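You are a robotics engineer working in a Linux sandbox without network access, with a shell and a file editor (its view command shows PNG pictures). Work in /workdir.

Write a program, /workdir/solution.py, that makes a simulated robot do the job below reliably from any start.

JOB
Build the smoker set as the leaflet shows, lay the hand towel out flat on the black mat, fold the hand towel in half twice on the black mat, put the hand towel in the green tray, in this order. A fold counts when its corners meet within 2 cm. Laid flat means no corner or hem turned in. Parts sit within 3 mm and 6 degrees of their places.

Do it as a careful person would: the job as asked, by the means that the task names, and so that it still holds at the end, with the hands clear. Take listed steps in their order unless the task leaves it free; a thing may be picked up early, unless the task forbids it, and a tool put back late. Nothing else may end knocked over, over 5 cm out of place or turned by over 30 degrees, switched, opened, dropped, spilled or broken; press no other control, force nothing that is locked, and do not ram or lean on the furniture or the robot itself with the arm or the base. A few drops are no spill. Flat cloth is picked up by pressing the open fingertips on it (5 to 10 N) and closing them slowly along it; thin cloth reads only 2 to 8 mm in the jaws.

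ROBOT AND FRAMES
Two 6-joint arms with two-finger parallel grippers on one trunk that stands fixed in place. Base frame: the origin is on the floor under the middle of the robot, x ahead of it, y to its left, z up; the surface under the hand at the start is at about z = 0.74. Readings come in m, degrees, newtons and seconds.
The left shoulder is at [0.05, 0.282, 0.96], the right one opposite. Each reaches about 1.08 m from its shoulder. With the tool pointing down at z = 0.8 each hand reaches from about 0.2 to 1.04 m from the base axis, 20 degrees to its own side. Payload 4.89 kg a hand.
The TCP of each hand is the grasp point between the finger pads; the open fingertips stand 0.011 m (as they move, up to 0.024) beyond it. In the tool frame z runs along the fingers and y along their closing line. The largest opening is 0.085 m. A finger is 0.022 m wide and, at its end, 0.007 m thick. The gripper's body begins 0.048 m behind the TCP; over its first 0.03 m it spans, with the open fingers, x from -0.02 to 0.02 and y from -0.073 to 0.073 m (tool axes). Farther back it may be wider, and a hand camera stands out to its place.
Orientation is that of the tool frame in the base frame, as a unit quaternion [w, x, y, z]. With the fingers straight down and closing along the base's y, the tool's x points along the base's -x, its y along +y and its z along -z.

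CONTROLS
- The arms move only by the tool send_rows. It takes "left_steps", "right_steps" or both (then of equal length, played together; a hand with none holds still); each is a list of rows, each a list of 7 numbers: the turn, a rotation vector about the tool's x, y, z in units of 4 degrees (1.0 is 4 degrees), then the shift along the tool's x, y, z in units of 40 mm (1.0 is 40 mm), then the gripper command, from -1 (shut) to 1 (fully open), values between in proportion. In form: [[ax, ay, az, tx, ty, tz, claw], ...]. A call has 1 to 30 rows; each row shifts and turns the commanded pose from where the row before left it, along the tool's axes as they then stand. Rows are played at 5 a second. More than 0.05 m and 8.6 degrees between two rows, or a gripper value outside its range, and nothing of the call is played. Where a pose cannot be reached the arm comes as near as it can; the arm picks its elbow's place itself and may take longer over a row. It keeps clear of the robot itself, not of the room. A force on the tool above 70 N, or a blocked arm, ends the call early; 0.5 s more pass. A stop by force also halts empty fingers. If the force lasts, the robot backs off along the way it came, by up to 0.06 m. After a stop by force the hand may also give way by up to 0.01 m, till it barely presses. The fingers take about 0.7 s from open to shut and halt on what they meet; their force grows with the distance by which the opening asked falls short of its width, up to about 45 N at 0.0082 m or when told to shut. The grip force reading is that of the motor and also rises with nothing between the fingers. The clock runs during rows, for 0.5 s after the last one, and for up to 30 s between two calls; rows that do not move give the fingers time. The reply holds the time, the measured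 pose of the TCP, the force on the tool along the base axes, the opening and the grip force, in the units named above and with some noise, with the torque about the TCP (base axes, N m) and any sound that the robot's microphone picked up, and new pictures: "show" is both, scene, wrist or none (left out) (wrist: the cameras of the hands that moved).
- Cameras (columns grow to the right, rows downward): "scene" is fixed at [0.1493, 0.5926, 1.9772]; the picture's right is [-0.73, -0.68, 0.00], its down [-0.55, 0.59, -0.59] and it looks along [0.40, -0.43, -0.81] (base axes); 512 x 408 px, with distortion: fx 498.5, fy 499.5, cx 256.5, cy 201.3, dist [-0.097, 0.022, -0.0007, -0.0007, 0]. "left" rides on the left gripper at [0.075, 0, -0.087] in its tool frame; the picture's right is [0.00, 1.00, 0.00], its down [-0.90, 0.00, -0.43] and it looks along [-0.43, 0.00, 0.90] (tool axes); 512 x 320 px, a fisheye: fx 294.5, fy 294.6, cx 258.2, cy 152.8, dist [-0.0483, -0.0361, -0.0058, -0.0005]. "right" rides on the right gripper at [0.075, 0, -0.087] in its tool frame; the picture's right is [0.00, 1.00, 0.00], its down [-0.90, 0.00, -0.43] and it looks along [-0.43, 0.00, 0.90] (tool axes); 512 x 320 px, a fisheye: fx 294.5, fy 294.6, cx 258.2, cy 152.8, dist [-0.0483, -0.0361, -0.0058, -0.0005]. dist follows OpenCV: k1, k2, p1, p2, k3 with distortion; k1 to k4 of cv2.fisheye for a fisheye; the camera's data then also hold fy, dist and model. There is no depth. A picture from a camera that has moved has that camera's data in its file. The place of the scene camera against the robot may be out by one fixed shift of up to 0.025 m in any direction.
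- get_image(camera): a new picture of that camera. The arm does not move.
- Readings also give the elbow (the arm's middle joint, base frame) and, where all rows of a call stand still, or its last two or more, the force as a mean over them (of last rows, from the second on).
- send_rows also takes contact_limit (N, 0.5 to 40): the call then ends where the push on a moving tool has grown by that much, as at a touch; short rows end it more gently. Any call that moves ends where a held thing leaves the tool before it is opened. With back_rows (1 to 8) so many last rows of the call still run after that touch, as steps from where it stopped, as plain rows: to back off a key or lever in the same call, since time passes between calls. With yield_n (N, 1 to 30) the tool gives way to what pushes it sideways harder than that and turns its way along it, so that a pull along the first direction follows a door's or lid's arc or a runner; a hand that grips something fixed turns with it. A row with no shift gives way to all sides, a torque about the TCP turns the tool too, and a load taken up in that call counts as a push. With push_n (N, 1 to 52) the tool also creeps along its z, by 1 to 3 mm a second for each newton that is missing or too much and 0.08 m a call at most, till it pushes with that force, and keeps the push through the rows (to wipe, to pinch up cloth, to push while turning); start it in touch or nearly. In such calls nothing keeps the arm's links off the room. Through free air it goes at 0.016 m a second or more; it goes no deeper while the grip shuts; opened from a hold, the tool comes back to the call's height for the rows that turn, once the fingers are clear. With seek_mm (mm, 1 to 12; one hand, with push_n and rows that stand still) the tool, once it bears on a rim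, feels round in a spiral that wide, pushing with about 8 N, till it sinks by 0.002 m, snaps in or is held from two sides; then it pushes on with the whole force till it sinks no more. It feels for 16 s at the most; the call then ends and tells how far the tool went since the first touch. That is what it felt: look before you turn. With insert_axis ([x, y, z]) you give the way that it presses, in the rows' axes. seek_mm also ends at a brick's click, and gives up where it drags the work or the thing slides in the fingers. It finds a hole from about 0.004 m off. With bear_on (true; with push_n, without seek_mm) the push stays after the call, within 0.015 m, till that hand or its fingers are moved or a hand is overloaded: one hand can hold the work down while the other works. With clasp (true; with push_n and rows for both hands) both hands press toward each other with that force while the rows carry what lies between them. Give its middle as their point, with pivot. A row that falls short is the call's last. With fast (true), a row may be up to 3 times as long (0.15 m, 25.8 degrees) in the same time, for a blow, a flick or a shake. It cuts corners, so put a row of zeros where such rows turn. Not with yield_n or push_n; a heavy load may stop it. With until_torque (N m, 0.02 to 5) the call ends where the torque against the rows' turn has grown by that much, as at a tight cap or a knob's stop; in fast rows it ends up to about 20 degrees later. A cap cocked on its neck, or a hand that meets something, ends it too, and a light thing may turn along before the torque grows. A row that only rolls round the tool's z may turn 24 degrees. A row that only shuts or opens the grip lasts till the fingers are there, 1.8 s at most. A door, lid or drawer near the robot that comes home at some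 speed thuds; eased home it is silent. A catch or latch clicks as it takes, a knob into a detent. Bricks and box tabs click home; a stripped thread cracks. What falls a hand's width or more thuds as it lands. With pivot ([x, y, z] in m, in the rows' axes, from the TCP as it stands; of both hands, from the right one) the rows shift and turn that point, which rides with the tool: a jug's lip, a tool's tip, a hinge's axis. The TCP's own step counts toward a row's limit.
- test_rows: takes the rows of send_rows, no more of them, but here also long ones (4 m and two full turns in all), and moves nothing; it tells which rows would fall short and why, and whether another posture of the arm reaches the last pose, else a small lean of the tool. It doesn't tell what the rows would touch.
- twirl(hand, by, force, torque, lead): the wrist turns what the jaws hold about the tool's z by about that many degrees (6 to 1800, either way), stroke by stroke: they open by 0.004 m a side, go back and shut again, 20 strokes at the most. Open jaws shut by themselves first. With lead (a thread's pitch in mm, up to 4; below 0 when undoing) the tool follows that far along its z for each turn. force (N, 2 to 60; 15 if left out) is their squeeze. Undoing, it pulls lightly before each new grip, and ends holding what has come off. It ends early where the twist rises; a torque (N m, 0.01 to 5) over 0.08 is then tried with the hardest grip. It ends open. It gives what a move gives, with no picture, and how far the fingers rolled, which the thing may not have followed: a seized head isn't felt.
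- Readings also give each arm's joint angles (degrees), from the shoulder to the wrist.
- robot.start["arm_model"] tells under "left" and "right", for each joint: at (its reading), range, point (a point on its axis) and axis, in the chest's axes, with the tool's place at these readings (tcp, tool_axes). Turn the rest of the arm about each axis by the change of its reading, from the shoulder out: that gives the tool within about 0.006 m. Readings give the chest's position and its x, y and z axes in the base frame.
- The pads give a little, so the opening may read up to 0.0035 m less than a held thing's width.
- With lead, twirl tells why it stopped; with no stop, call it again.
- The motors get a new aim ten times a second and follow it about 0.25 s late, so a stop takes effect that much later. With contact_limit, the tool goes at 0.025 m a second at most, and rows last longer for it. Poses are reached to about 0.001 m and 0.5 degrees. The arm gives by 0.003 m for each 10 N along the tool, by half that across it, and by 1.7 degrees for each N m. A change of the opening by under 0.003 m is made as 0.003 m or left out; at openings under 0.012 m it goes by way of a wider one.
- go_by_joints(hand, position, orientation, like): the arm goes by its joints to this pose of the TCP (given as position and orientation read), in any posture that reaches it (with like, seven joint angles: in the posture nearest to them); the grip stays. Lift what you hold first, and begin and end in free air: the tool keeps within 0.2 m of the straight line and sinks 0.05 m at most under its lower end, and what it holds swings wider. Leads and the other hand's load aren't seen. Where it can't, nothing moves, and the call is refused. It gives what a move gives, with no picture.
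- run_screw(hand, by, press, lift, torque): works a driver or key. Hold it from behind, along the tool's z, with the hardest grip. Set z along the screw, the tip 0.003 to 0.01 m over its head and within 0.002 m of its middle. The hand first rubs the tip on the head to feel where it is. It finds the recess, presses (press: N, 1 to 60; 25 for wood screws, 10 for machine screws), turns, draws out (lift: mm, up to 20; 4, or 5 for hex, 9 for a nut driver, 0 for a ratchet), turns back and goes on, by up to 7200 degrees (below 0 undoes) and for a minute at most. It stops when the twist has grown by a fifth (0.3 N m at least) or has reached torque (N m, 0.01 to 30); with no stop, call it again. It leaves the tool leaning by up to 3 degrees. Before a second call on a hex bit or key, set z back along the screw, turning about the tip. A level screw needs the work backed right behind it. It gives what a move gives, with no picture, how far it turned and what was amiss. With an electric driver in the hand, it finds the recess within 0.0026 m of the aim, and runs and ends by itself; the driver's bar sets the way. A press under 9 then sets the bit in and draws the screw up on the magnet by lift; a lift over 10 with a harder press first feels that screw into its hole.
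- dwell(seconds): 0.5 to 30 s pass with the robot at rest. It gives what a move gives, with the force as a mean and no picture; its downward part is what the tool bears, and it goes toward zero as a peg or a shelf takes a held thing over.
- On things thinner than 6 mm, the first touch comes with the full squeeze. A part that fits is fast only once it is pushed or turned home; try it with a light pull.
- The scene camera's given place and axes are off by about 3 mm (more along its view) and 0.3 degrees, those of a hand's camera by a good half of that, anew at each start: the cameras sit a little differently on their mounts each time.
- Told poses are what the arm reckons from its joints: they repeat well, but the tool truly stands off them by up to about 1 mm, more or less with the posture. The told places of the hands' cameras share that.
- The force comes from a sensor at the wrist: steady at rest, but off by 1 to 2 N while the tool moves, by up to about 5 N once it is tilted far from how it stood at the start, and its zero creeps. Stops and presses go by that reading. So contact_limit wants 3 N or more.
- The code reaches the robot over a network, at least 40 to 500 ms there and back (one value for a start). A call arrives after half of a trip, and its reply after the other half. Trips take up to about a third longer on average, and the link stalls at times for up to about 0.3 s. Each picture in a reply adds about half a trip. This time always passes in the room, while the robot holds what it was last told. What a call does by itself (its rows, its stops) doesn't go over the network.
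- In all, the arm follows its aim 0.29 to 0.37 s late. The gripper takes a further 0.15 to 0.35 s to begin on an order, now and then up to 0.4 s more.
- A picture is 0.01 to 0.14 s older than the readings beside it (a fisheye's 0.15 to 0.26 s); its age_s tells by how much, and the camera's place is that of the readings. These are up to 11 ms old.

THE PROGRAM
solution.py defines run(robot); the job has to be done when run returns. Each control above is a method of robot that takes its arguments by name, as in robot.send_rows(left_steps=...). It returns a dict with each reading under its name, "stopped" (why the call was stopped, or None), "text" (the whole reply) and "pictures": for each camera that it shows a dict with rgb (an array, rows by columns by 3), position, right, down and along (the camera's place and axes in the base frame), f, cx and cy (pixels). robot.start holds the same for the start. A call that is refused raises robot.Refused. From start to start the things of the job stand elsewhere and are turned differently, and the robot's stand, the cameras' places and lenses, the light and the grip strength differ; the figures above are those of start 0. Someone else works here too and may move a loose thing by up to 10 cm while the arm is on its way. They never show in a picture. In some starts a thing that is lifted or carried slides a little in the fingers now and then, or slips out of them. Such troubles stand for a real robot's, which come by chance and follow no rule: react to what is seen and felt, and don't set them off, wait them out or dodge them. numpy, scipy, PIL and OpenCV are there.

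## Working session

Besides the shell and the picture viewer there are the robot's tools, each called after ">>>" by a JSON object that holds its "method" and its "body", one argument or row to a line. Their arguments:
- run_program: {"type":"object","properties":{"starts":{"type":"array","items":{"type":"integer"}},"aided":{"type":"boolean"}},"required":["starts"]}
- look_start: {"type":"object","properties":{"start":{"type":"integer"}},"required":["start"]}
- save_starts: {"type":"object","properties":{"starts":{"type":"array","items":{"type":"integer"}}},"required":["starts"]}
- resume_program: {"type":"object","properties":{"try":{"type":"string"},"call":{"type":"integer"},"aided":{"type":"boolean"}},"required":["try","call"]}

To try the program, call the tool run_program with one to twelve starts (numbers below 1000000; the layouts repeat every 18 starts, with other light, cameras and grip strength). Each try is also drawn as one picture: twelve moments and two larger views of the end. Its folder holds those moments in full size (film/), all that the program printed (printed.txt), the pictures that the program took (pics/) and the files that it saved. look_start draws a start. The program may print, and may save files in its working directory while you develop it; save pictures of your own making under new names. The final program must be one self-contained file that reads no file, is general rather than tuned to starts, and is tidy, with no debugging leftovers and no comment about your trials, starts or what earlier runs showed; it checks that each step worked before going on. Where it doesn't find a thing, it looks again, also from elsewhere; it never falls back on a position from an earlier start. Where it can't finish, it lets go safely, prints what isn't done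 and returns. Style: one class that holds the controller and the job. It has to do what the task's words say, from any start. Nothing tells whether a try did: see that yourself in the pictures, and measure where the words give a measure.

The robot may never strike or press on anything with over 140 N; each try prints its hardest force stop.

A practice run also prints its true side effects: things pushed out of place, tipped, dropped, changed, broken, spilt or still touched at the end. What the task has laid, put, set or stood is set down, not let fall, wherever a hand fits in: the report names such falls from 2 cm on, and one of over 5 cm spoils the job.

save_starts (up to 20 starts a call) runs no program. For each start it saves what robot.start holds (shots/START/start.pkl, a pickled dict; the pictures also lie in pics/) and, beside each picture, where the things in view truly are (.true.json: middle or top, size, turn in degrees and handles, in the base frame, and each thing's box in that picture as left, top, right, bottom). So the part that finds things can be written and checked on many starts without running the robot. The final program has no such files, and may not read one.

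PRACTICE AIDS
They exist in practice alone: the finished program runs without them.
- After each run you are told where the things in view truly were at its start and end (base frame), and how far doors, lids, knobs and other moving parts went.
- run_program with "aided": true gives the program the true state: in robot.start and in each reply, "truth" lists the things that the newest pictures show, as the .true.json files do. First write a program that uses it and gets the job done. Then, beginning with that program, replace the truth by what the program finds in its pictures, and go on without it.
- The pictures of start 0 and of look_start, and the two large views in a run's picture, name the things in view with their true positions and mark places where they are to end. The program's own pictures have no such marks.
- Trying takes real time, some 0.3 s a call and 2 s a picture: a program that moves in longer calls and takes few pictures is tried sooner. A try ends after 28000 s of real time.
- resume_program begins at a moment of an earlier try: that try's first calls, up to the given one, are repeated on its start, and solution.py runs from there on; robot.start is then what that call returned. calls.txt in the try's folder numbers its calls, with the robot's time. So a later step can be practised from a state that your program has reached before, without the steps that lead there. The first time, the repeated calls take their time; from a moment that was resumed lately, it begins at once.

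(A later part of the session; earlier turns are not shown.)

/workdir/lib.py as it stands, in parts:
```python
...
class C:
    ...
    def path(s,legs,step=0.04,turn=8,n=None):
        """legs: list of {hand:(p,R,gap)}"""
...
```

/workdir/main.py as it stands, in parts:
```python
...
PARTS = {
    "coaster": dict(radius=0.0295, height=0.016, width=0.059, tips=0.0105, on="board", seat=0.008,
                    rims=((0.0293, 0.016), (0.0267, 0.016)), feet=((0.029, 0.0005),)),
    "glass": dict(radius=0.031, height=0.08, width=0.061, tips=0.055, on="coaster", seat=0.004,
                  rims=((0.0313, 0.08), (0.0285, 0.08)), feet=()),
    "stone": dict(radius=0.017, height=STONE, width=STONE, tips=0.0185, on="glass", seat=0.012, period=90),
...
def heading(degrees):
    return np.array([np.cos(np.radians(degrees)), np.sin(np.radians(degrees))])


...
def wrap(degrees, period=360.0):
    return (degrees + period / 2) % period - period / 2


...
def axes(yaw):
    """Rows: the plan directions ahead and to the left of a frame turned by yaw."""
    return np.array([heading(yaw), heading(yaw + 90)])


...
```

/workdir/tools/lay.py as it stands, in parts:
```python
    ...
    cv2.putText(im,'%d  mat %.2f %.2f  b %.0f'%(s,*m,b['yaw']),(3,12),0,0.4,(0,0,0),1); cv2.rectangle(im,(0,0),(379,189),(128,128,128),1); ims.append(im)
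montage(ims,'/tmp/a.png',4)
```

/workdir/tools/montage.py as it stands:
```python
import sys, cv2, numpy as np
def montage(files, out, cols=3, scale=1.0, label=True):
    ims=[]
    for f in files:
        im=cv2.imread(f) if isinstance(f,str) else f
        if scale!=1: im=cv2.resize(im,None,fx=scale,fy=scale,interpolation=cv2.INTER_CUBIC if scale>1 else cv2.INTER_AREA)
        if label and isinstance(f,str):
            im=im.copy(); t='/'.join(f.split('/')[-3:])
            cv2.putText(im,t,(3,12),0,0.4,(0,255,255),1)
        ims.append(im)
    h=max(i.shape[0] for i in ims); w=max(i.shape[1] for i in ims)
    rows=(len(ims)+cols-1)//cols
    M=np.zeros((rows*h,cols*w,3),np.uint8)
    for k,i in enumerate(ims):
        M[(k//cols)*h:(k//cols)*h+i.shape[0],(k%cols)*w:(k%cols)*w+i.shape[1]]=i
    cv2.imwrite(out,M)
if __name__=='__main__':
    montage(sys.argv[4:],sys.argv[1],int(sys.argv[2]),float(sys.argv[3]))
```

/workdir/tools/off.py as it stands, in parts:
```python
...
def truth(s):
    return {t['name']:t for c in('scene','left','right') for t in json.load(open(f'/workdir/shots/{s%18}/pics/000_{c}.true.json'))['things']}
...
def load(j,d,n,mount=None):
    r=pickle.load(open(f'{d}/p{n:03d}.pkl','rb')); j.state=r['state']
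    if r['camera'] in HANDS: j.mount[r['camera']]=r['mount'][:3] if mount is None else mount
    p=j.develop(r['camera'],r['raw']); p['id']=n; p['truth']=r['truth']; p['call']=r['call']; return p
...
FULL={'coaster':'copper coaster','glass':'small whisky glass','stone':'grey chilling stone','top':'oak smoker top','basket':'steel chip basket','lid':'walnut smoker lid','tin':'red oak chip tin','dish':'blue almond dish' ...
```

```bash
cd /workdir; cat > tools/tslip.py <<'E'
import re,glob,sys,pickle
sys.path.insert(0,'/workdir/tools')
from off import FULL
W={'coaster':.059,'glass':.061,'stone':.024,'top':.045,'basket':.032,'lid':.044,'tin':.043,'dish':.049}
for d in sorted(sum([glob.glob('/workdir/runs/'+a+'_start*') for a in sys.argv[1:]],[])):
    name=None; prev=None; L=open(d+'/log.txt').read().split('\n')
    for i,l in enumerate(L):
        if l.startswith('BUILT'): break
        if l.startswith('PLAN'): name=l.split()[1]
        m=re.match(r' #(\d+) t ([\d.]+) (\S+) .*r \[(.*?)\] F.*? g([\d.]+) (.*)',l)
        if m and ('leav' in m.group(6) or 'left the' in m.group(6) or 'slip' in m.group(6) or 'held' in m.group(6)):
            n=int(m.group(1)); after=None; before=None
            for f in sorted(glob.glob(d+'/p*.pkl')):
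                r=pickle.load(open(f,'rb')); t=r['truth'].get(FULL[name])
                if r['call']<n: before=t
                elif r['call']<n+45 : after=t
                else: break
            f=lambda t: t and (t['centre'],t['tilt'])
            print(d[-11:],name,'#',n,'rows',m.group(3),m.group(6)[:18],'tcp',m.group(4),f(before),'->',f(after))
E
python3 tools/tslip.py 009 010 011 012 013
```

```text
/009_start5 glass # 39 rows 14 stopped in row 5 ( tcp 0.7207, -0.2987, 0.8729 ([0.667, -0.308, 0.78], 0) -> ([0.655, -0.386, 0.768], 85)
/009_start8 basket # 87 rows 17 stopped in row 8 ( tcp 0.6142, -0.2991, 0.9266 ([0.598, -0.322, 0.751], 0) -> ([0.702, -0.178, 0.868], 11)
010_start12 dish # 517 rows 2 stopped in row 2 ( tcp 0.6079, -0.0425, 0.7809 ([0.757, -0.495, 0.754], 0) -> ([0.757, -0.495, 0.754], 0)
/010_start4 coaster # 25 rows 21 stopped in row 21  tcp 0.7865, -0.0691, 0.8011 ([0.617, -0.142, 0.748], 0) -> ([0.785, -0.069, 0.758], 1)
/010_start5 tin # 281 rows 2 stopped in row 2 ( tcp 0.7645, -0.0384, 0.78 ([0.959, -0.277, 0.771], 0) -> ([0.959, -0.277, 0.771], 0)
/010_start5 tin # 294 rows 2 stopped in row 2 ( tcp 0.7606, -0.0364, 0.7795 ([0.959, -0.277, 0.771], 0) -> ([0.959, -0.277, 0.771], 0)
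/010_start5 tin # 364 rows 18 stopped in row 9 ( tcp 0.6409, -0.0116, 0.8579 ([0.959, -0.277, 0.771], 0) -> ([0.959, -0.277, 0.771], 0)
/010_start5 tin # 390 rows 14 stopped in row 12  tcp 0.6873, -0.0085, 1.0685 ([0.959, -0.277, 0.771], 0) -> ([0.959, -0.277, 0.771], 0)
/010_start8 top # 70 rows 27 stopped in row 17  tcp 0.6032, -0.2168, 0.8711 ([0.474, -0.269, 0.759], 0) -> ([0.704, -0.176, 0.844], 1)
012_start37 top # 86 rows 26 stopped in row 5 ( tcp 0.5125, -0.387, 0.8046 ([0.506, -0.389, 0.759], 0) -> ([0.714, -0.29, 0.843], 0)
012_start40 dish # 162 rows 30 stopped in row 8 ( tcp 0.8722, -0.2343, 0.8011 ([0.896, -0.296, 0.754], 0) -> ([0.785, 0.012, 0.765], 1)
012_start45 stone # 65 rows 25 stopped in row 15  tcp 0.7401, -0.2553, 0.8309 ([0.612, -0.19, 0.752], 0) -> ([0.815, -0.29, 0.776], 0)
013_start54 top # 86 rows 24 stopped in row 6 ( tcp 0.6585, -0.3396, 0.8044 ([0.637, -0.341, 0.759], 0) -> ([0.727, -0.355, 0.759], 0)
013_start54 basket # 150 rows 24 stopped in row 11  tcp 0.7778, -0.221, 0.845 ([0.73, -0.151, 0.751], 0) -> ([0.766, -0.152, 0.751], 180)
013_start69 top # 84 rows 25 stopped in row 15  tcp 0.6967, -0.3253, 0.8684 ([0.597, -0.361, 0.759], 0) -> ([0.701, -0.352, 0.759], 0)
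013_start69 top # 115 rows 19 stopped in row 12  tcp 0.7206, -0.3011, 0.8958 ([0.674, -0.308, 0.759], 0) -> ([0.794, -0.292, 0.843], 0)
013_start69 basket # 165 rows 24 stopped in row 17  tcp 0.7316, -0.2468, 0.9146 ([0.647, -0.187, 0.751], 0) -> ([0.723, -0.113, 0.757], 68)
013_start69 basket # 218 rows 2 stopped in row 2 ( tcp 0.6703, 0.0716, 0.7808 ([0.723, -0.113, 0.757], 68) -> ([0.711, -0.116, 0.757], 68)
013_start69 basket # 227 rows 2 stopped in row 2 ( tcp 0.6699, 0.072, 0.7801 ([0.723, -0.113, 0.757], 68) -> ([0.711, -0.116, 0.757], 68)
```

```bash
cd /workdir; cat > tools/tparts.py <<'E'
import glob,sys,pickle,numpy as np
sys.path.insert(0,'/workdir/tools')
from off import *
for d in sorted(sum([glob.glob('/workdir/runs/'+a) for a in sys.argv[1:]],[])):
    T=pickle.load(open(sorted(glob.glob(d+'/p*.pkl'))[-1],'rb'))['truth']
    if not T: continue
    b=T[FULL['board']]; c=np.array(b['centre'][:2]); yaw=wrap(b['yaw']+90,180)-90; out=[]
    for n in PARTS:
        t=T[FULL[n]]; e=(np.array(t['centre'][:2])-c-{'tin':1,'dish':-1}.get(n,0)*0.0813*heading(yaw))*1000
        out.append('%s %.1f'%(n[:3],np.linalg.norm(e))+('/t%d'%t['tilt'] if t['tilt']>1 else '')+('/y%d'%wrap(t['yaw']-yaw,PARTS[n]['period']) if 'period' in PARTS[n] else ''))
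    print(d[-11:],'L%2d'%(int(d.split('start')[1])%18),'%4d'%wrap(b['yaw']-yaw),' '.join(out))
E
python3 tools/tparts.py '01[123]_start*'
```

```text
011_start18 L 0    0 coa 0.0 gla 0.0 sto 1.0/y0 top 0.0 bas 1.0 lid 1.0 tin 0.1/y0 dis 1.1
011_start19 L 1    0 coa 0.0 gla 0.0 sto 1.4/y2 top 1.0 bas 0.0 lid 0.0 tin 1.0/y0 dis 0.7
011_start22 L 4    0 coa 1.4 gla 2.2 sto 2.0/y0 top 3.2 bas 4.0 lid 4.0 tin 1.6/y0 dis 2.0
011_start23 L 5 -180 coa 1.4 gla 0.0 sto 1.4/y-1 top 0.0 bas 1.0 lid 0.0 tin 0.7/y-3 dis 1.1
011_start25 L 7    0 coa 0.0 gla 1.0 sto 1.0/y1 top 1.0 bas 1.0 lid 1.0 tin 0.3/y1 dis 1.0
011_start26 L 8 -180 coa 1.4 gla 2.0 sto 1.0/y0 top 3.2 bas 3.0 lid 3.0 tin 1.0/y-4 dis 1.0
011_start27 L 9    0 coa 0.0 gla 1.0 sto 1.4/y2 top 1.4 bas 1.0 lid 1.4 tin 0.7/y-2 dis 1.6
011_start30 L12    0 coa 1.0 gla 1.0 sto 0.0/y0 top 0.0 bas 0.0 lid 1.0 tin 1.1/y0 dis 1.1
011_start31 L13    0 coa 0.0 gla 1.0 sto 0.0/y0 top 1.0 bas 0.0 lid 1.4 tin 1.6/y2 dis 1.6
011_start32 L14    0 coa 0.0 gla 0.0 sto 2.0/y-1 top 0.0 bas 1.0 lid 1.0 tin 0.3/y0 dis 0.7
011_start34 L16 -180 coa 2.2 gla 3.2 sto 3.0/y1 top 2.8 bas 4.2 lid 5.0 tin 0.9/y0 dis 0.7
011_start35 L17    0 coa 1.4 gla 0.0 sto 3.6/y-10 top 1.0 bas 1.4 lid 1.0 tin 1.3/y2 dis 1.6
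012_start36 L 0    0 coa 1.0 gla 1.0 sto 5.0/y-7 top 1.0 bas 0.0 lid 1.0 tin 1.5/y-1 dis 0.1
012_start37 L 1    0 coa 1.0 gla 1.0 sto 1.4/y0 top 1.0 bas 1.0 lid 1.0 tin 0.7/y-1 dis 0.7
012_start38 L 2    0 coa 1.4 gla 1.4 sto 1.4/y0 top 1.4 bas 1.0 lid 1.0 tin 0.3/y-3 dis 2.0
012_start39 L 3    0 coa 2.0 gla 2.0 sto 2.0/y0 top 2.2 bas 2.0 lid 2.0 tin 0.7/y-3 dis 1.6
012_start40 L 4    0 coa 1.0 gla 1.0 sto 1.0/y0 top 1.0 bas 2.2 lid 1.0 tin 1.3/y-2 dis 0.3
012_start42 L 6    0 coa 1.0 gla 0.0 sto 0.0/y-2 top 0.0 bas 0.0 lid 1.0 tin 1.7/y1 dis 1.1
012_start44 L 8 -180 coa 0.0 gla 1.0 sto 0.0/y0 top 1.0 bas 0.0 lid 1.4 tin 1.0/y1 dis 2.4
012_start45 L 9    0 coa 0.0 gla 1.0 sto 0.0/y0 top 1.0 bas 0.0 lid 1.0 tin 1.2/y-3 dis 1.6
012_start47 L11    0 coa 1.0 gla 0.0 sto 0.0/y0 top 0.0 bas 1.0 lid 0.0 tin 1.9/y-2 dis 1.4
012_start49 L13    0 coa 1.0 gla 0.0 sto 1.0/y2 top 1.0 bas 0.0 lid 0.0 tin 1.3/y-4 dis 0.3
012_start50 L14    0 coa 1.0 gla 1.4 sto 1.0/y-1 top 1.4 bas 1.0 lid 2.0 tin 1.2/y-1 dis 2.1
012_start52 L16 -180 coa 1.0 gla 1.4 sto 6.1/y-14 top 1.0 bas 1.4 lid 1.0 tin 0.7/y-1 dis 2.0
013_start54 L 0    0 coa 1.0 gla 0.0 sto 0.0/y1 top 1.0 bas 185.2/t180 lid 279.1 tin 235.0/y-180 dis 279.7
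013_start56 L 2    0 coa 0.0 gla 1.0 sto 0.0/y-3 top 1.0 bas 1.0 lid 1.0 tin 1.3/y-3 dis 0.9
013_start58 L 4    0 coa 0.0 gla 1.4 sto 1.4/y2 top 1.0 bas 2.0 lid 3.0 tin 2.3/y1 dis 2.2
013_start59 L 5 -180 coa 1.0 gla 2.2 sto 1.4/y-4 top 1.0 bas 1.4 lid 1.4 tin 1.3/y0 dis 2.0
013_start61 L 7    0 coa 1.0 gla 1.0 sto 1.0/y0 top 0.0 bas 0.0 lid 1.0 tin 1.3/y0 dis 0.7
013_start62 L 8 -180 coa 2.0 gla 3.0 sto 2.0/y-1 top 2.0 bas 2.2 lid 3.0 tin 1.9/y-2 dis 2.6
013_start64 L10    0 coa 2.0 gla 1.0 sto 1.0/y0 top 1.0 bas 1.4 lid 0.0 tin 1.7/y-2 dis 1.7
013_start66 L12    0 coa 1.0 gla 1.0 sto 1.0/y1 top 1.0 bas 1.0 lid 0.0 tin 1.1/y-3 dis 1.1
013_start68 L14    0 coa 1.0 gla 0.0 sto 2.2/y-2 top 1.0 bas 1.0 lid 1.0 tin 0.3/y2 dis 0.7
013_start69 L15    0 coa 1.4 gla 0.0 sto 1.0/y0 top 1.0 bas 127.1/t68 lid 237.3 tin 240.4/y143 dis 298.6
013_start70 L16 -180 coa 1.0 gla 1.0 sto 1.0/y0 top 0.0 bas 0.0 lid 1.0 tin 0.7/y-2 dis 1.9
013_start71 L17    0 coa 2.8 gla 1.4 sto 1.4/y2 top 0.0 bas 1.4 lid 1.0 tin 1.6/y-1 dis 0.3
```

```bash
cd /workdir; python3 tools/tf13.py 2>&1 | cut -c1-200 | tail -60
```

```text
numpy/_core/fromnumeric.py:3860: RuntimeWarning: Mean of empty slice.
  return _methods._mean(a, axis=axis, dtype=dtype,
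numpy/_core/_methods.py:144: RuntimeWarning: invalid value encountered in scalar divide
  ret = ret.dtype.type(ret / rcount)
numpy/_core/_methods.py:222: RuntimeWarning: Degrees of freedom <= 0 for slice
  ret = _var(a, axis=axis, dtype=dtype, out=out, ddof=ddof,
numpy/_core/_methods.py:180: RuntimeWarning: invalid value encountered in divide
  arrmean = um.true_divide(arrmean, div, out=arrmean,
numpy/_core/_methods.py:214: RuntimeWarning: invalid value encountered in scalar divide
  ret = ret.dtype.type(ret / rcount)
flat 0 med nan sd1 nan sd2 nan out [] crease []
fold1 0 med nan sd1 nan sd2 nan out [] crease []
fold2 0 med nan sd1 nan sd2 nan out [] crease []
move 0 med nan sd1 nan sd2 nan out [] crease []
tray 0 med nan sd1 nan sd2 nan out [] crease []
```

```bash
cd /workdir; python3 - <<'E'
import sys
sys.path.insert(0,'tools')
from off import *
ims=[]
for s in (4,8,3,15,16,14):
    T=truth(s); im=np.full((420,520,3),255,np.uint8)
    m=[t for n,t in T.items() if 'mat' in n][0]
    P=lambda p:(int(200-(p[1]-m['centre'][1])*500),int(260-(p[0]-m['centre'][0])*500))
    for n,t in T.items():
        if 'size' not in t: continue
        c=np.array(t.get('centre',t.get('top'))[:2]); sz=np.array(t['size'][:2]); 
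        if sz.max()>0.6: continue
        pts=[P(c+(np.array(k)*sz/2)@axes(t.get('yaw',0))) for k in((1,1),(1,-1),(-1,-1),(-1,1))]
        cv2.polylines(im,[np.array(pts)],True,(0,0,200) if n in FULL.values() else (90,90,90),1); cv2.putText(im,n.split()[-1],P(c),0,0.4,(0,0,0),1)
    cv2.putText(im,str(s),(5,20),0,0.7,(0,0,0),2); ims.append(im)
cv2.imwrite('/tmp/a.png',np.vstack([np.hstack(ims[:3]),np.hstack(ims[3:])]))
E
for s in 58 62; do grep -n "SITS\|CAL\|BUILT" runs/013_start$s/log.txt | cut -c1-120; done
```

```text
25:CAL True [2.92, 0.11, -3.62] [0.7863, -0.0696, 0.7415, 90.325]
53:SITS coaster [-0.0, -1.5, 0.0] -0.07
80:SITS glass [0.23, -0.83, 0.0] 0.0
107:SITS stone [0.6, -0.6, 0.0] 1.88
133:SITS top [-0.6, -1.95, 0.0] 0.0
159:SITS basket [1.43, -1.73, 0.0] 0.0
179:SITS basket [0.08, -1.2, 0.0] 0.0
205:SITS lid [0.52, -0.9, 0.0] 0.0
239:SITS tin [-0.02, -1.42, 0.0] 0.04
273:SITS dish [1.78, 0.76, 0.0] 0.32
287:CAL True [2.97, -0.33, -4.04] [0.7893, -0.1567, 0.74, 91.4875]
288:BUILT 446.5
25:CAL True [-1.68, 0.85, -1.42] [0.7041, -0.1753, 0.7411, 96.4]
53:SITS coaster [-0.08, 0.08, 0.0] 0.04
79:SITS glass [-0.52, 0.9, 0.0] 0.0
104:SITS stone [-0.45, 0.52, 0.0] -1.12
132:SITS top [0.6, 1.05, 0.0] 0.0
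158:SITS basket [-0.97, 0.3, 0.0] 0.0
184:SITS lid [0.6, 0.22, 0.0] 0.0
219:SITS tin [0.06, 1.07, 0.0] 0.15
252:CAL True [-1.51, 1.33, -1.58] [0.7039, -0.1748, 0.7411, 96.2375]
281:SITS dish [-0.24, 0.61, 0.0] 0.48
295:CAL True [-1.69, 1.22, -1.83] [0.7091, -0.2094, 0.74, 97.3375]
296:BUILT 538.1Traceback (most recent call last):
  File "<stdin>", line 13, in <module>
  File "<stdin>", line 8, in <lambda>
KeyError: 'centre'
```

View /tmp/a.png

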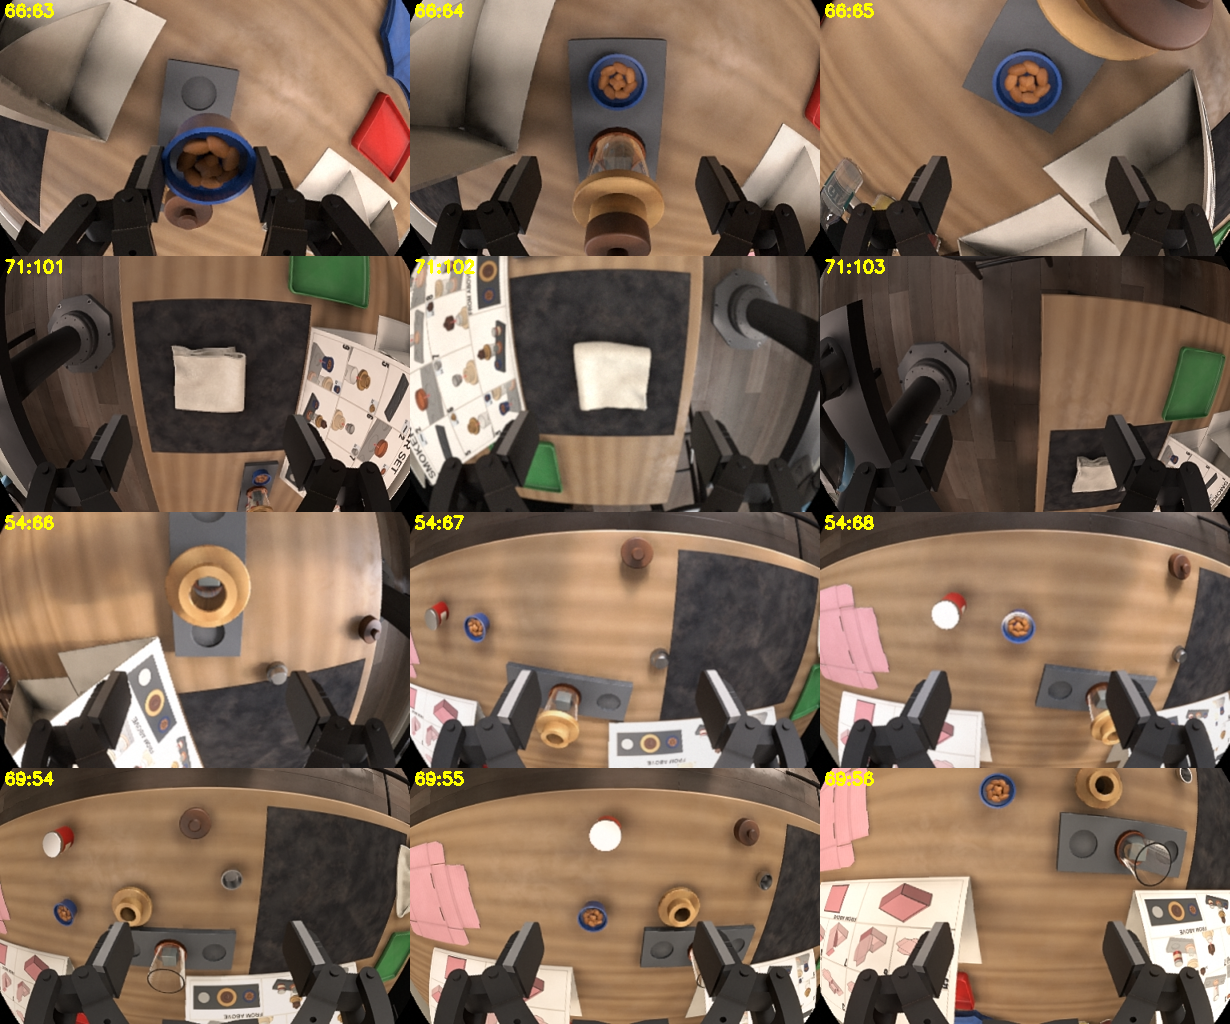

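```bash
cd /workdir; python3 - <<'E'
import sys
sys.path.insert(0,'tools')
from off import *
ims=[]
for s in (4,8,3,15,16,14):
    T=truth(s); im=np.full((360,420,3),255,np.uint8)
    C=lambda t:np.array(t.get('centre',t.get('top',t.get('middle',[9,9])))[:2])
    m=[t for n,t in T.items() if 'mat' in n][0]
    if s==4: print(m)
    mc=C(m)
    P=lambda p:(int(120-(p[1]-mc[1])*450),int(220-(p[0]-mc[0])*450))
    for n,t in T.items():
        if 'size' not in t: continue
        c=C(t); sz=np.array(t['size'][:2]); 
        if sz.max()>0.6: continue
        pts=[P(c+(np.array(k)*sz/2)@axes(t.get('yaw',0))) for k in((1,1),(1,-1),(-1,-1),(-1,1))]
        cv2.polylines(im,[np.array(pts)],True,(0,0,200) if n in FULL.values() else (90,90,90),1); cv2.putText(im,n.split()[-1],P(c),0,0.4,(0,0,0),1)
    cv2.putText(im,str(s),(5,20),0,0.7,(0,0,0),2); ims.append(im)
cv2.imwrite('/tmp/a.png',np.vstack([np.hstack(ims[:3]),np.hstack(ims[3:])]))
E
```

```text
{'name': 'black mat', 'top': [0.705, 0.145, 0.742], 'size': [0.356, 0.336], 'yaw': -90.0}
```

View /tmp/a.png

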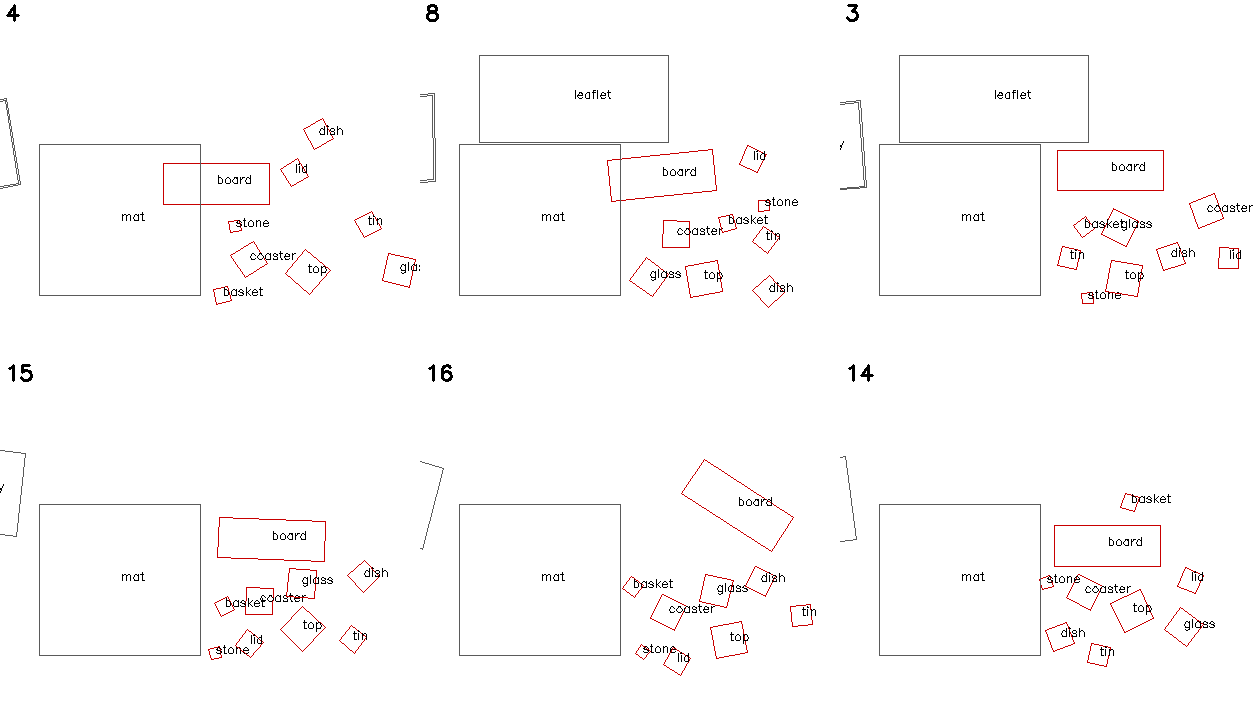

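```bash
cd /workdir; cp /tmp/y1.py tools/y1.py; cp /tmp/y2.py tools/y2.py; cat tools/y1.py; echo ------; cat tools/y2.py; echo -----; cat tools/tstage.py; ls -la /tmp/stage.pkl
```

```text
import sys; sys.argv=['']+sorted(__import__('glob').glob('/workdir/runs/013_start*'))
sys.path.insert(0,'/workdir/tools')
from tf13 import *
G=[f for f in F2 if f[7][3]<40]
land=np.array([f[3] for f in G]); c0,c1,c2=[np.array([f[i] for f in G]) for i in(4,5,6)]; dip=np.array([f[2][1]>5 for f in G])*1.0
def fit(n,y,**X):
    A=np.c_[np.ones(len(y)),np.array(list(X.values())).T]; w=np.linalg.lstsq(A,y,rcond=None)[0]; r=y-A@w; se=np.sqrt(np.diag(np.linalg.inv(A.T@A))*r.var()*len(y)/(len(y)-len(w)))
    print(n,'sd %.1f res %.1f'%(y.std(),r.std()),'c %.1f'%w[0],{k:'%.2f±%.2f'%(a,b) for k,a,b in zip(X,w[1:],se[1:])})
print('c1 drift1',(c1[:,0]-c0[:,0]).mean(0),(c1[:,0]-c0[:,0]).std(0),'total',(c2[:,0]-c0[:,0]).mean(0),(c2[:,0]-c0[:,0]).std(0),'c4 drift',(c1[:,3]-c0[:,3]).mean(0),(c1[:,3]-c0[:,3]).std(0),'c2',(c2[:,1]-c1[:,1]).mean(0),(c2[:,1]-c1[:,1]).std(0))
print('true x1-x4 flat',(c0[:,0,0]-c0[:,3,0]).round()); print('land x',land[:,0].round())
e4=c2[:,3]-c2[:,0]; e3=c2[:,2]-c2[:,0]
fit('x4',e4[:,0],lx=land[:,0],x1=c0[:,0,0]+68,x4=c0[:,3,0]+68,x3=c1[:,2,0]+68,dip=dip)
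fit('x3',e3[:,0],lx=land[:,0],x1=c0[:,0,0]+68,x4=c0[:,3,0]+68,x3=c1[:,2,0]+68,dip=dip)
for n,e in(('y4',e4),('y3',e3)):
  fit(n,e[:,1],ly=land[:,1],lx=land[:,0],y1=c0[:,0,1]-137,y3=c1[:,2,1]+137,y4=c0[:,3,1]+137,r3x=c1[:,2,0]-c1[:,3,0],dip=dip)
  fit(n,e[:,1],ly=land[:,1],lx=land[:,0],y1=c0[:,0,1]-137,y3=c1[:,2,1]+137)
fit('3-4 y',(e3-e4)[:,1],ly=land[:,1],lx=land[:,0],r3y=c1[:,2,1]-c1[:,3,1],dip=dip); print((e3-e4).mean(0))
fit('c1 drift x',(c2[:,0,0]-c0[:,0,0]),x1=c0[:,0,0]-c0[:,3,0],lx=land[:,0])
------
import sys; sys.path.insert(0,'/workdir/tools')
from off import *
R=pickle.load(open('/tmp/stage.pkl','rb')); sp=lambda o:np.linalg.norm(o[:,None,:2]-o[None,:,:2],axis=-1).max()*1000
E=[];T=[]
for st,c in R:
    if st!='fold2': continue
    if any(c[k]['P'] is None for k in c): print('none',[c[k]['name'] for k in c if c[k]['P'] is None]); continue
    A=axes(c['fold1']['sh']['yaw']); f=lambda p:np.asarray(p)[...,:2]@A.T
    p1=f(c['flat']['P'][1:].mean(0)); p4=f(c['flatR']['P'][1:].mean(0)); t2=f(c['fold1']['P'][0]); t3=f(c['fold1R']['P'][0]); P=f(c['fold2']['P']); C1=f(c['fold1']['c']); C2=f(c['fold2']['c'])
    E.append(np.r_[p1-C1[0],p4-C1[3],t2-C1[1],t3-C1[2],p1-C2[0],t2-C2[1],P[0]-C2[3],P[2]-C2[2]]*1000)
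    T.append((round(sp(C2)),round(sp(np.array([p1+[0.0017,0],t2-[0.0013,0.001],*P]))),round((P[2]-P[0])[1]*1000)))
E=np.array(E); print('p1,p4,t2,t3 | p1,t2,top,tip'); print(np.median(E,0).round(1)); print(E.std(0).round(1)); print(sorted(T))
T=[]
for st,c in R:
    if st=='fold2': continue
    e=c[st]; P=e['P']
    T.append((round(sp(e['c'])),-1 if P is None else round(sp(P)),-1 if P is None else round(((P[2]-P[0])@axes(e['sh']['yaw']).T)[1]*1000),*np.round(e['sh']['size']*1000).astype(int).tolist(),round(e['sh']['misfit']*1000),int(e['v']['drop']*1000)))
for t in sorted(T): print(*t,end=' | ')
-----
import sys
sys.path.insert(0,'/workdir/tools')
from off import *
"""replays the corner looks: measured against true corners"""
R=[]
for d in sys.argv[1:]:
    j=job(0); name=d.split('start')[1].strip('/'); pend=[]; cur={}
    for e in events(d):
        if e['tag']=='order': order=e['order']; cur={}
        if e['tag']=='towel' and e['towel'] is not None: setenv(j,e); sh=j.towel_rectangle(e['towel'])
        if e['tag']!='corner': continue
        setenv(j,e); pend.append(j.corner_points(load(j,d,e['pic']),e['corner'],e['own'],e['height']))
        if len(pend)<2: continue
        it=iter(pend); k=job(0); k.rest=lambda *a:0; k.close_look=lambda *a:0; k.corner_points=lambda *a:next(it); k.mat_yaw=0
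        P=k.look_at_corner(sh,1,0); pend=[]; c=np.array(e['truth']['hand towel']['own_corners'])[order]
        st=e['stage']+('' if np.linalg.det(e['own'])<0 else 'R'); cur[st]=dict(P=P,c=c,sh=sh,name=name+':%d'%e['pic'],v=e['v'])
        if st in('fold2','move','tray'): R.append((st,dict(cur)))
pickle.dump(R,open('/tmp/stage.pkl','wb'))
-rw-r--r-- 1 agent agent 110536 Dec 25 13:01 /tmp/stage.pkl
```

```bash
cd /workdir; cp /tmp/stage.pkl tools/stage13.pkl; cat > tools/y3.py <<'E'
import sys; sys.path.insert(0,'/workdir/tools')
from off import *
R=pickle.load(open('/workdir/tools/stage13.pkl','rb')); sp=lambda o:np.linalg.norm(o[:,None,:2]-o[None,:,:2],axis=-1).max()
def fit(n,y,**X):
    A=np.c_[np.ones(len(y)),np.array(list(X.values())).T]; w=np.linalg.lstsq(A,y,rcond=None)[0]; r=y-A@w; se=np.sqrt(np.diag(np.linalg.inv(A.T@A))*r.var()*len(y)/(len(y)-len(w)))
    print(n,'mean %.1f sd %.1f res %.1f'%(y.mean(),y.std(),r.std()),'c %.1f'%w[0],{k:'%.2f±%.2f'%(a,b) for k,a,b in zip(X,w[1:],se[1:])})
D=[]
for st,c in R:
    if st!='fold2' or any(c[k]['P'] is None for k in c if k!='fold2'): continue
    sh=c['fold1']['sh']; A=axes(sh['yaw']); f=lambda p:(np.asarray(p)[...,:2]-sh['centre'])@A.T*1000
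    D.append(dict(p1=f(c['flat']['P'][1:].mean(0)),p4=f(c['flatR']['P'][1:].mean(0)),t2=f(c['fold1']['P'][0]),t3=f(c['fold1R']['P'][0]),C1=f(c['fold1']['c']),C2=f(c['fold2']['c']),land=np.array(c['fold2']['v']['landing'])*1000,skew=c['fold1']['v']['skew']*1000,dip=c['fold1']['v']['dip'][0]>0,dip2=c['fold2']['v']['dip'][1]>5,size=sh['size']*1000,flat=c['flat']['sh']['size']*1000))
D={k:np.array([d[k] for d in D],float) for k in D[0]}; globals().update(D); print(len(p1))
L,Rr=C1[:,1]-C1[:,0],C1[:,2]-C1[:,3]
for n,y in(('Lx',L[:,0]),('Rx',Rr[:,0]),('Ly',L[:,1]),('Ry',Rr[:,1])): fit(n,y,skew=skew,dip=dip)
e4=C2[:,3]-C2[:,0]; e3=C2[:,2]-C2[:,3]; e2=C2[:,1]-C2[:,0]
fit('x4',e4[:,0],lx=land[:,0],d=p4[:,0]-p1[:,0]); fit('x4',e4[:,0],lx=land[:,0],d=p4[:,0]-p1[:,0],r=t3[:,0]-p4[:,0],dip2=dip2)
fit('y4',e4[:,1],ly=land[:,1],lx=land[:,0],y1=p1[:,1]-137,y3=t3[:,1]+137); fit('y4',e4[:,1],ly=land[:,1],lx=land[:,0],y1=p1[:,1]-137,y3=t3[:,1]+137,y4=p4[:,1]+137,dip2=dip2)
fit('y4',e4[:,1],ly=land[:,1],lx=land[:,0],y1=p1[:,1]-size[:,1]/2,y3=t3[:,1]+size[:,1]/2,y4=p4[:,1]+size[:,1]/2,w=size[:,1]-275)
fit('x3-4',e3[:,0],r=t3[:,0]-p4[:,0],lx=land[:,0]); fit('y3-4',e3[:,1],r=t3[:,1]-p4[:,1],ly=land[:,1],dip2=dip2)
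fit('x2',e2[:,0],l=t2[:,0]-p1[:,0]); fit('y2',e2[:,1],l=t2[:,1]-p1[:,1])
print('land',land.mean(0),land.std(0),'y1',(p1[:,1]-137).mean(),(t3[:,1]+137).mean())
# spread if the landing were right, with the residual noise
rng=np.random.default_rng(0)
for aim in((3,-3.5),(1,-4),(3,-6),(0,-6),(5,-5)):
    S=np.array([sp(np.array([[0,0],a,n,n+b])) for a,b in zip(e2,e3) for n in aim+rng.normal(0,[3,4.5],(200,2))]); print(aim,[round((S<t).mean(),2) for t in(15,16,17.5,20)])
print(np.sort(np.linalg.norm(e3,axis=1)).round())
E
python3 tools/y3.py
```

```text
41
Lx mean 2.4 sd 4.8 res 4.6 c -0.2 {'skew': '0.67±0.53', 'dip': '2.49±1.51'}
Rx mean -0.6 sd 5.4 res 5.4 c -0.5 {'skew': '-0.08±0.63', 'dip': '0.09±1.80'}
Ly mean 1.7 sd 3.4 res 2.5 c -1.1 {'skew': '1.54±0.29', 'dip': '-0.48±0.84'}
Ry mean 3.3 sd 2.8 res 2.3 c 1.1 {'skew': '1.11±0.27', 'dip': '0.01±0.77'}
x4 mean 5.7 sd 7.1 res 3.3 c -0.3 {'lx': '1.60±0.14', 'd': '1.16±0.20'}
x4 mean 5.7 sd 7.1 res 3.0 c 1.2 {'lx': '1.39±0.15', 'd': '0.74±0.25', 'r': '-0.31±0.12', 'dip2': '0.62±1.01'}
y4 mean -5.2 sd 7.3 res 5.5 c -10.5 {'ly': '0.84±0.38', 'lx': '0.72±0.19', 'y1': '-0.68±0.45', 'y3': '-0.08±0.34'}
y4 mean -5.2 sd 7.3 res 5.3 c -9.0 {'ly': '0.82±0.40', 'lx': '0.70±0.19', 'y1': '-0.53±0.53', 'y3': '0.04±0.35', 'y4': '-0.26±0.46', 'dip2': '-3.04±1.85'}
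y4 mean -5.2 sd 7.3 res 5.5 c -11.1 {'ly': '0.77±0.41', 'lx': '0.70±0.20', 'y1': '-0.56±0.56', 'y3': '-0.06±0.38', 'y4': '-0.21±0.51', 'w': '0.02±0.56'}
x3-4 mean 1.8 sd 6.0 res 2.7 c -0.4 {'r': '0.97±0.08', 'lx': '0.05±0.08'}
y3-4 mean 15.4 sd 3.3 res 3.1 c 16.3 {'r': '-0.17±0.14', 'ly': '-0.21±0.16', 'dip2': '0.07±1.03'}
x2 mean 1.5 sd 4.9 res 2.6 c -2.9 {'l': '0.74±0.07'}
y2 mean 1.6 sd 3.2 res 1.1 c -1.6 {'l': '1.00±0.06'}
land [2.83158238 2.91094715] [5.14729099 3.3618834 ] y1 -1.3227470200646476 1.0463027612797908
(3, -3.5) [np.float64(0.23), np.float64(0.32), np.float64(0.54), np.float64(0.74)]
(1, -4) [np.float64(0.25), np.float64(0.35), np.float64(0.57), np.float64(0.76)]
(3, -6) [np.float64(0.24), np.float64(0.34), np.float64(0.58), np.float64(0.77)]
(0, -6) [np.float64(0.26), np.float64(0.36), np.float64(0.6), np.float64(0.8)]
(5, -5) [np.float64(0.22), np.float64(0.31), np.float64(0.53), np.float64(0.73)]
[11. 12. 12. 12. 12. 12. 13. 13. 13. 14. 14. 14. 14. 15. 15. 15. 15. 15.
 16. 16. 16. 16. 16. 17. 17. 17. 17. 17. 17. 18. 18. 18. 19. 19. 20. 20.
 21. 22. 23. 24. 30.]
```

```bash
cd /workdir; cat > tools/y4.py <<'E'
import sys; sys.path.insert(0,'/workdir/tools')
from off import *
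R=pickle.load(open('/workdir/tools/stage13.pkl','rb')); sp=lambda o:np.linalg.norm(o[:,None,:2]-o[None,:,:2],axis=-1).max()
def rel(e): return (e['c'][:,:2]-e['c'][0,:2])@axes(e['sh']['yaw']).T*1000
X=[]
for st,c in R:
    if st=='fold2': continue
    a,b=c['fold2' if st=='move' else 'move'] if ('move' in c or st=='move') else None,c[st]
    if a is None: continue
    A,B=rel(a),rel(b); v=b['v']; P=b['P']
    m=None if P is None else ((P-b['c'][0,:2])@axes(b['sh']['yaw']).T*1000)
    X.append((st,v['drop'],v['squeeze'],v['reach'],A,B,m,b['sh']['size']*1000,a['sh']['size']*1000,(b['c'][:,2]-b['c'][0,2])*1000))
pickle.dump(X,open('/workdir/tools/transfers13.pkl','wb'))
f=lambda a:' '.join('%3d,%3d'%tuple(p) for p in np.round(a))
for st,dr,sq,re,A,B,m,sz,s0,z in sorted(X,key=lambda x:sp(x[5])):
    if dr<0.01 and sq==0: print(st[0],int(re*1000),'%2d->%2d'%(sp(A),sp(B)),'|',f(A[1:]),'|',f(B[1:]),'|','None' if m is None else f(m)+' m%d'%sp(m),'|',f([sz]),np.round(z[1:]).astype(int))
G=[x for x in X if x[1]<0.01 and x[2]==0 and sp(x[5])<35]
d=np.array([x[5]-x[4] for x in G]); print(len(G),d.mean(0).round(1)[1:].tolist(),d.std(0).round(1)[1:].tolist())
E
python3 tools/y4.py
```

```text
t 26  6->10 |  -3,  2  -1,  4   2,  6 |  -6, -2  -7,  2  -9, -5 | -12, -5 -11, -5  -9,  1 m6 | 136,134 [ 4 10 26]
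m 21 14->11 |   7,  1   2,  3  -1,-11 |   7,  5  -1,  8   2, -3 |   0, -3  -2,  9  -2,  9 m12 | 134,130 [ 5 19 25]
m 21 24->12 |  11,  3  12,  4  -1,-16 |   3, -5   5,  0   0,-11 |   5,-12   3, -2   3, -2 m10 | 137,132 [ 6 13 23]
m 21 16->13 |   1,  6   7,  4   1,-10 |  -1,  2   4, -2   4,-10 |   6,-12   0,  0   0,  0 m13 | 130,142 [ 6 17 23]
m 26 14->13 |   0, -1   1, 13   3,  2 |  -5, -4 -13,  6  -9,  0 |  -8,  1 -10,  8 -10,  8 m6 | 135,134 [ 3 10 27]
t 26 11->13 |   5,  6   5,  5   5, -5 |   5, 10   4, 10   1, -3 |   3, -4   6,  9   6,  9 m13 | 138,129 [ 4 10 17]
t 21 13->14 |  -5, -4 -13,  6  -9,  0 |  -3, -1 -11,  9 -10,  1 |  -9,  4 -10, 12 -10, 12 m8 | 131,133 [ 9 16 30]
t 21 26->14 |   6,  6  -7,  4 -11,-15 |   2,  6  -9, 10  -9, -4 | -12, -3 -10, 13 -10, 12 m15 | 138,131 [ 9 19 24]
m 26 21->16 |   5,  5  21,  4  12, -6 |   0,  8  13,  2   8, -6 |   7, -7   1,  6   1,  5 m14 | 140,128 [ 5 11 18]
m 21 14->17 |   5,  2  -8,  5  -3, -9 |   0,  1 -15,  2 -10,-13 | -11,-13 -16,  2 -16,  2 m15 | 134,132 [ 5  1 12]
m 26 21->17 |  -7, -1   0, 14  -3, -7 |  -1,  2   0, 15  -3, -2 |  -3,  0  -1, 15   0, 16 m16 | 130,139 [ 5  7 18]
m 26 24->18 |   8,  3  17, 18   5,  4 |  -1, -2   1, 16  -6,  6 |  -1,  6  -5,  5   3, 16 m14 | 139,133 [ 5 16 26]
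m 21 21->18 |  -3, -2  11, 14  16, -3 |  -5, -3   1,  7   4,-11 |   4,-12  -6, -2   1,  8 m19 | 133,138 [10 10 21]
m 26 13->18 |  -2,  1  -2, 13   0,  1 |  -6, -3 -12,  8 -16,-10 | -15, -9 -13,  9 -13,  9 m18 | 130,136 [ 2  8 15]
t 26 21->19 |  11, -9  -2, -4 -10,-17 |  12, -8   0, -1  -8,-11 |  -4, -7  -7, -8   1,  2 m13 | 133,131 [ 6  6 11]
t 21 16->23 |   0,  8  13,  2   8, -6 |  -3,  6   3, -4  -8,-17 |  -9,-20  -3,  3  -3,  3 m23 | 135,137 [ 5 13 16]
m 26 28->23 |   1,  3  14, 25  15, 10 | -14, -5  -5, 16  -6,  2 |  -5,  3  -6, 16  -5, 17 m14 | 132,141 [ 4  5 19]
t 26 18->24 |  -1, -2   1, 16  -6,  6 |  -6, -5  -2, 19 -11, 11 |  -7, 10 -10,  9   2, 19 m15 | 141,133 [ 1  5 18]
m 21 19->25 |   4,  4  12, 15  14, -1 |   5,  6   5,  6  -3,-19 |  -5,-20   0,  0   4,  6 m27 | 130,139 [ 9 15 28]
t 26 31->26 |  -1, -1  -3,  1  -9,-30 |  -7, -3 -14, -5 -13,-22 | -14,-24 -13, -7 -14, -8 m17 | 134,136 [ 7 10 23]
t 26 38->34 |   5,  4   8,  9   2,-29 |   1,  3   2,  6  -6,-28 | None | 127,145 [ 6 14 21]
m 21 22->38 |  -2, -4  11, 14  15, -5 |   5,  4   8,  9   2,-29 |   7,-31   4,  1  11, 12 m42 | 133,142 [ 7 11 27]
21 [[-3.3, -1.3], [-6.7, -2.1], [-6.6, -0.9]] [[4.3, 3.7], [5.5, 4.7], [7.1, 7.4]]
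```

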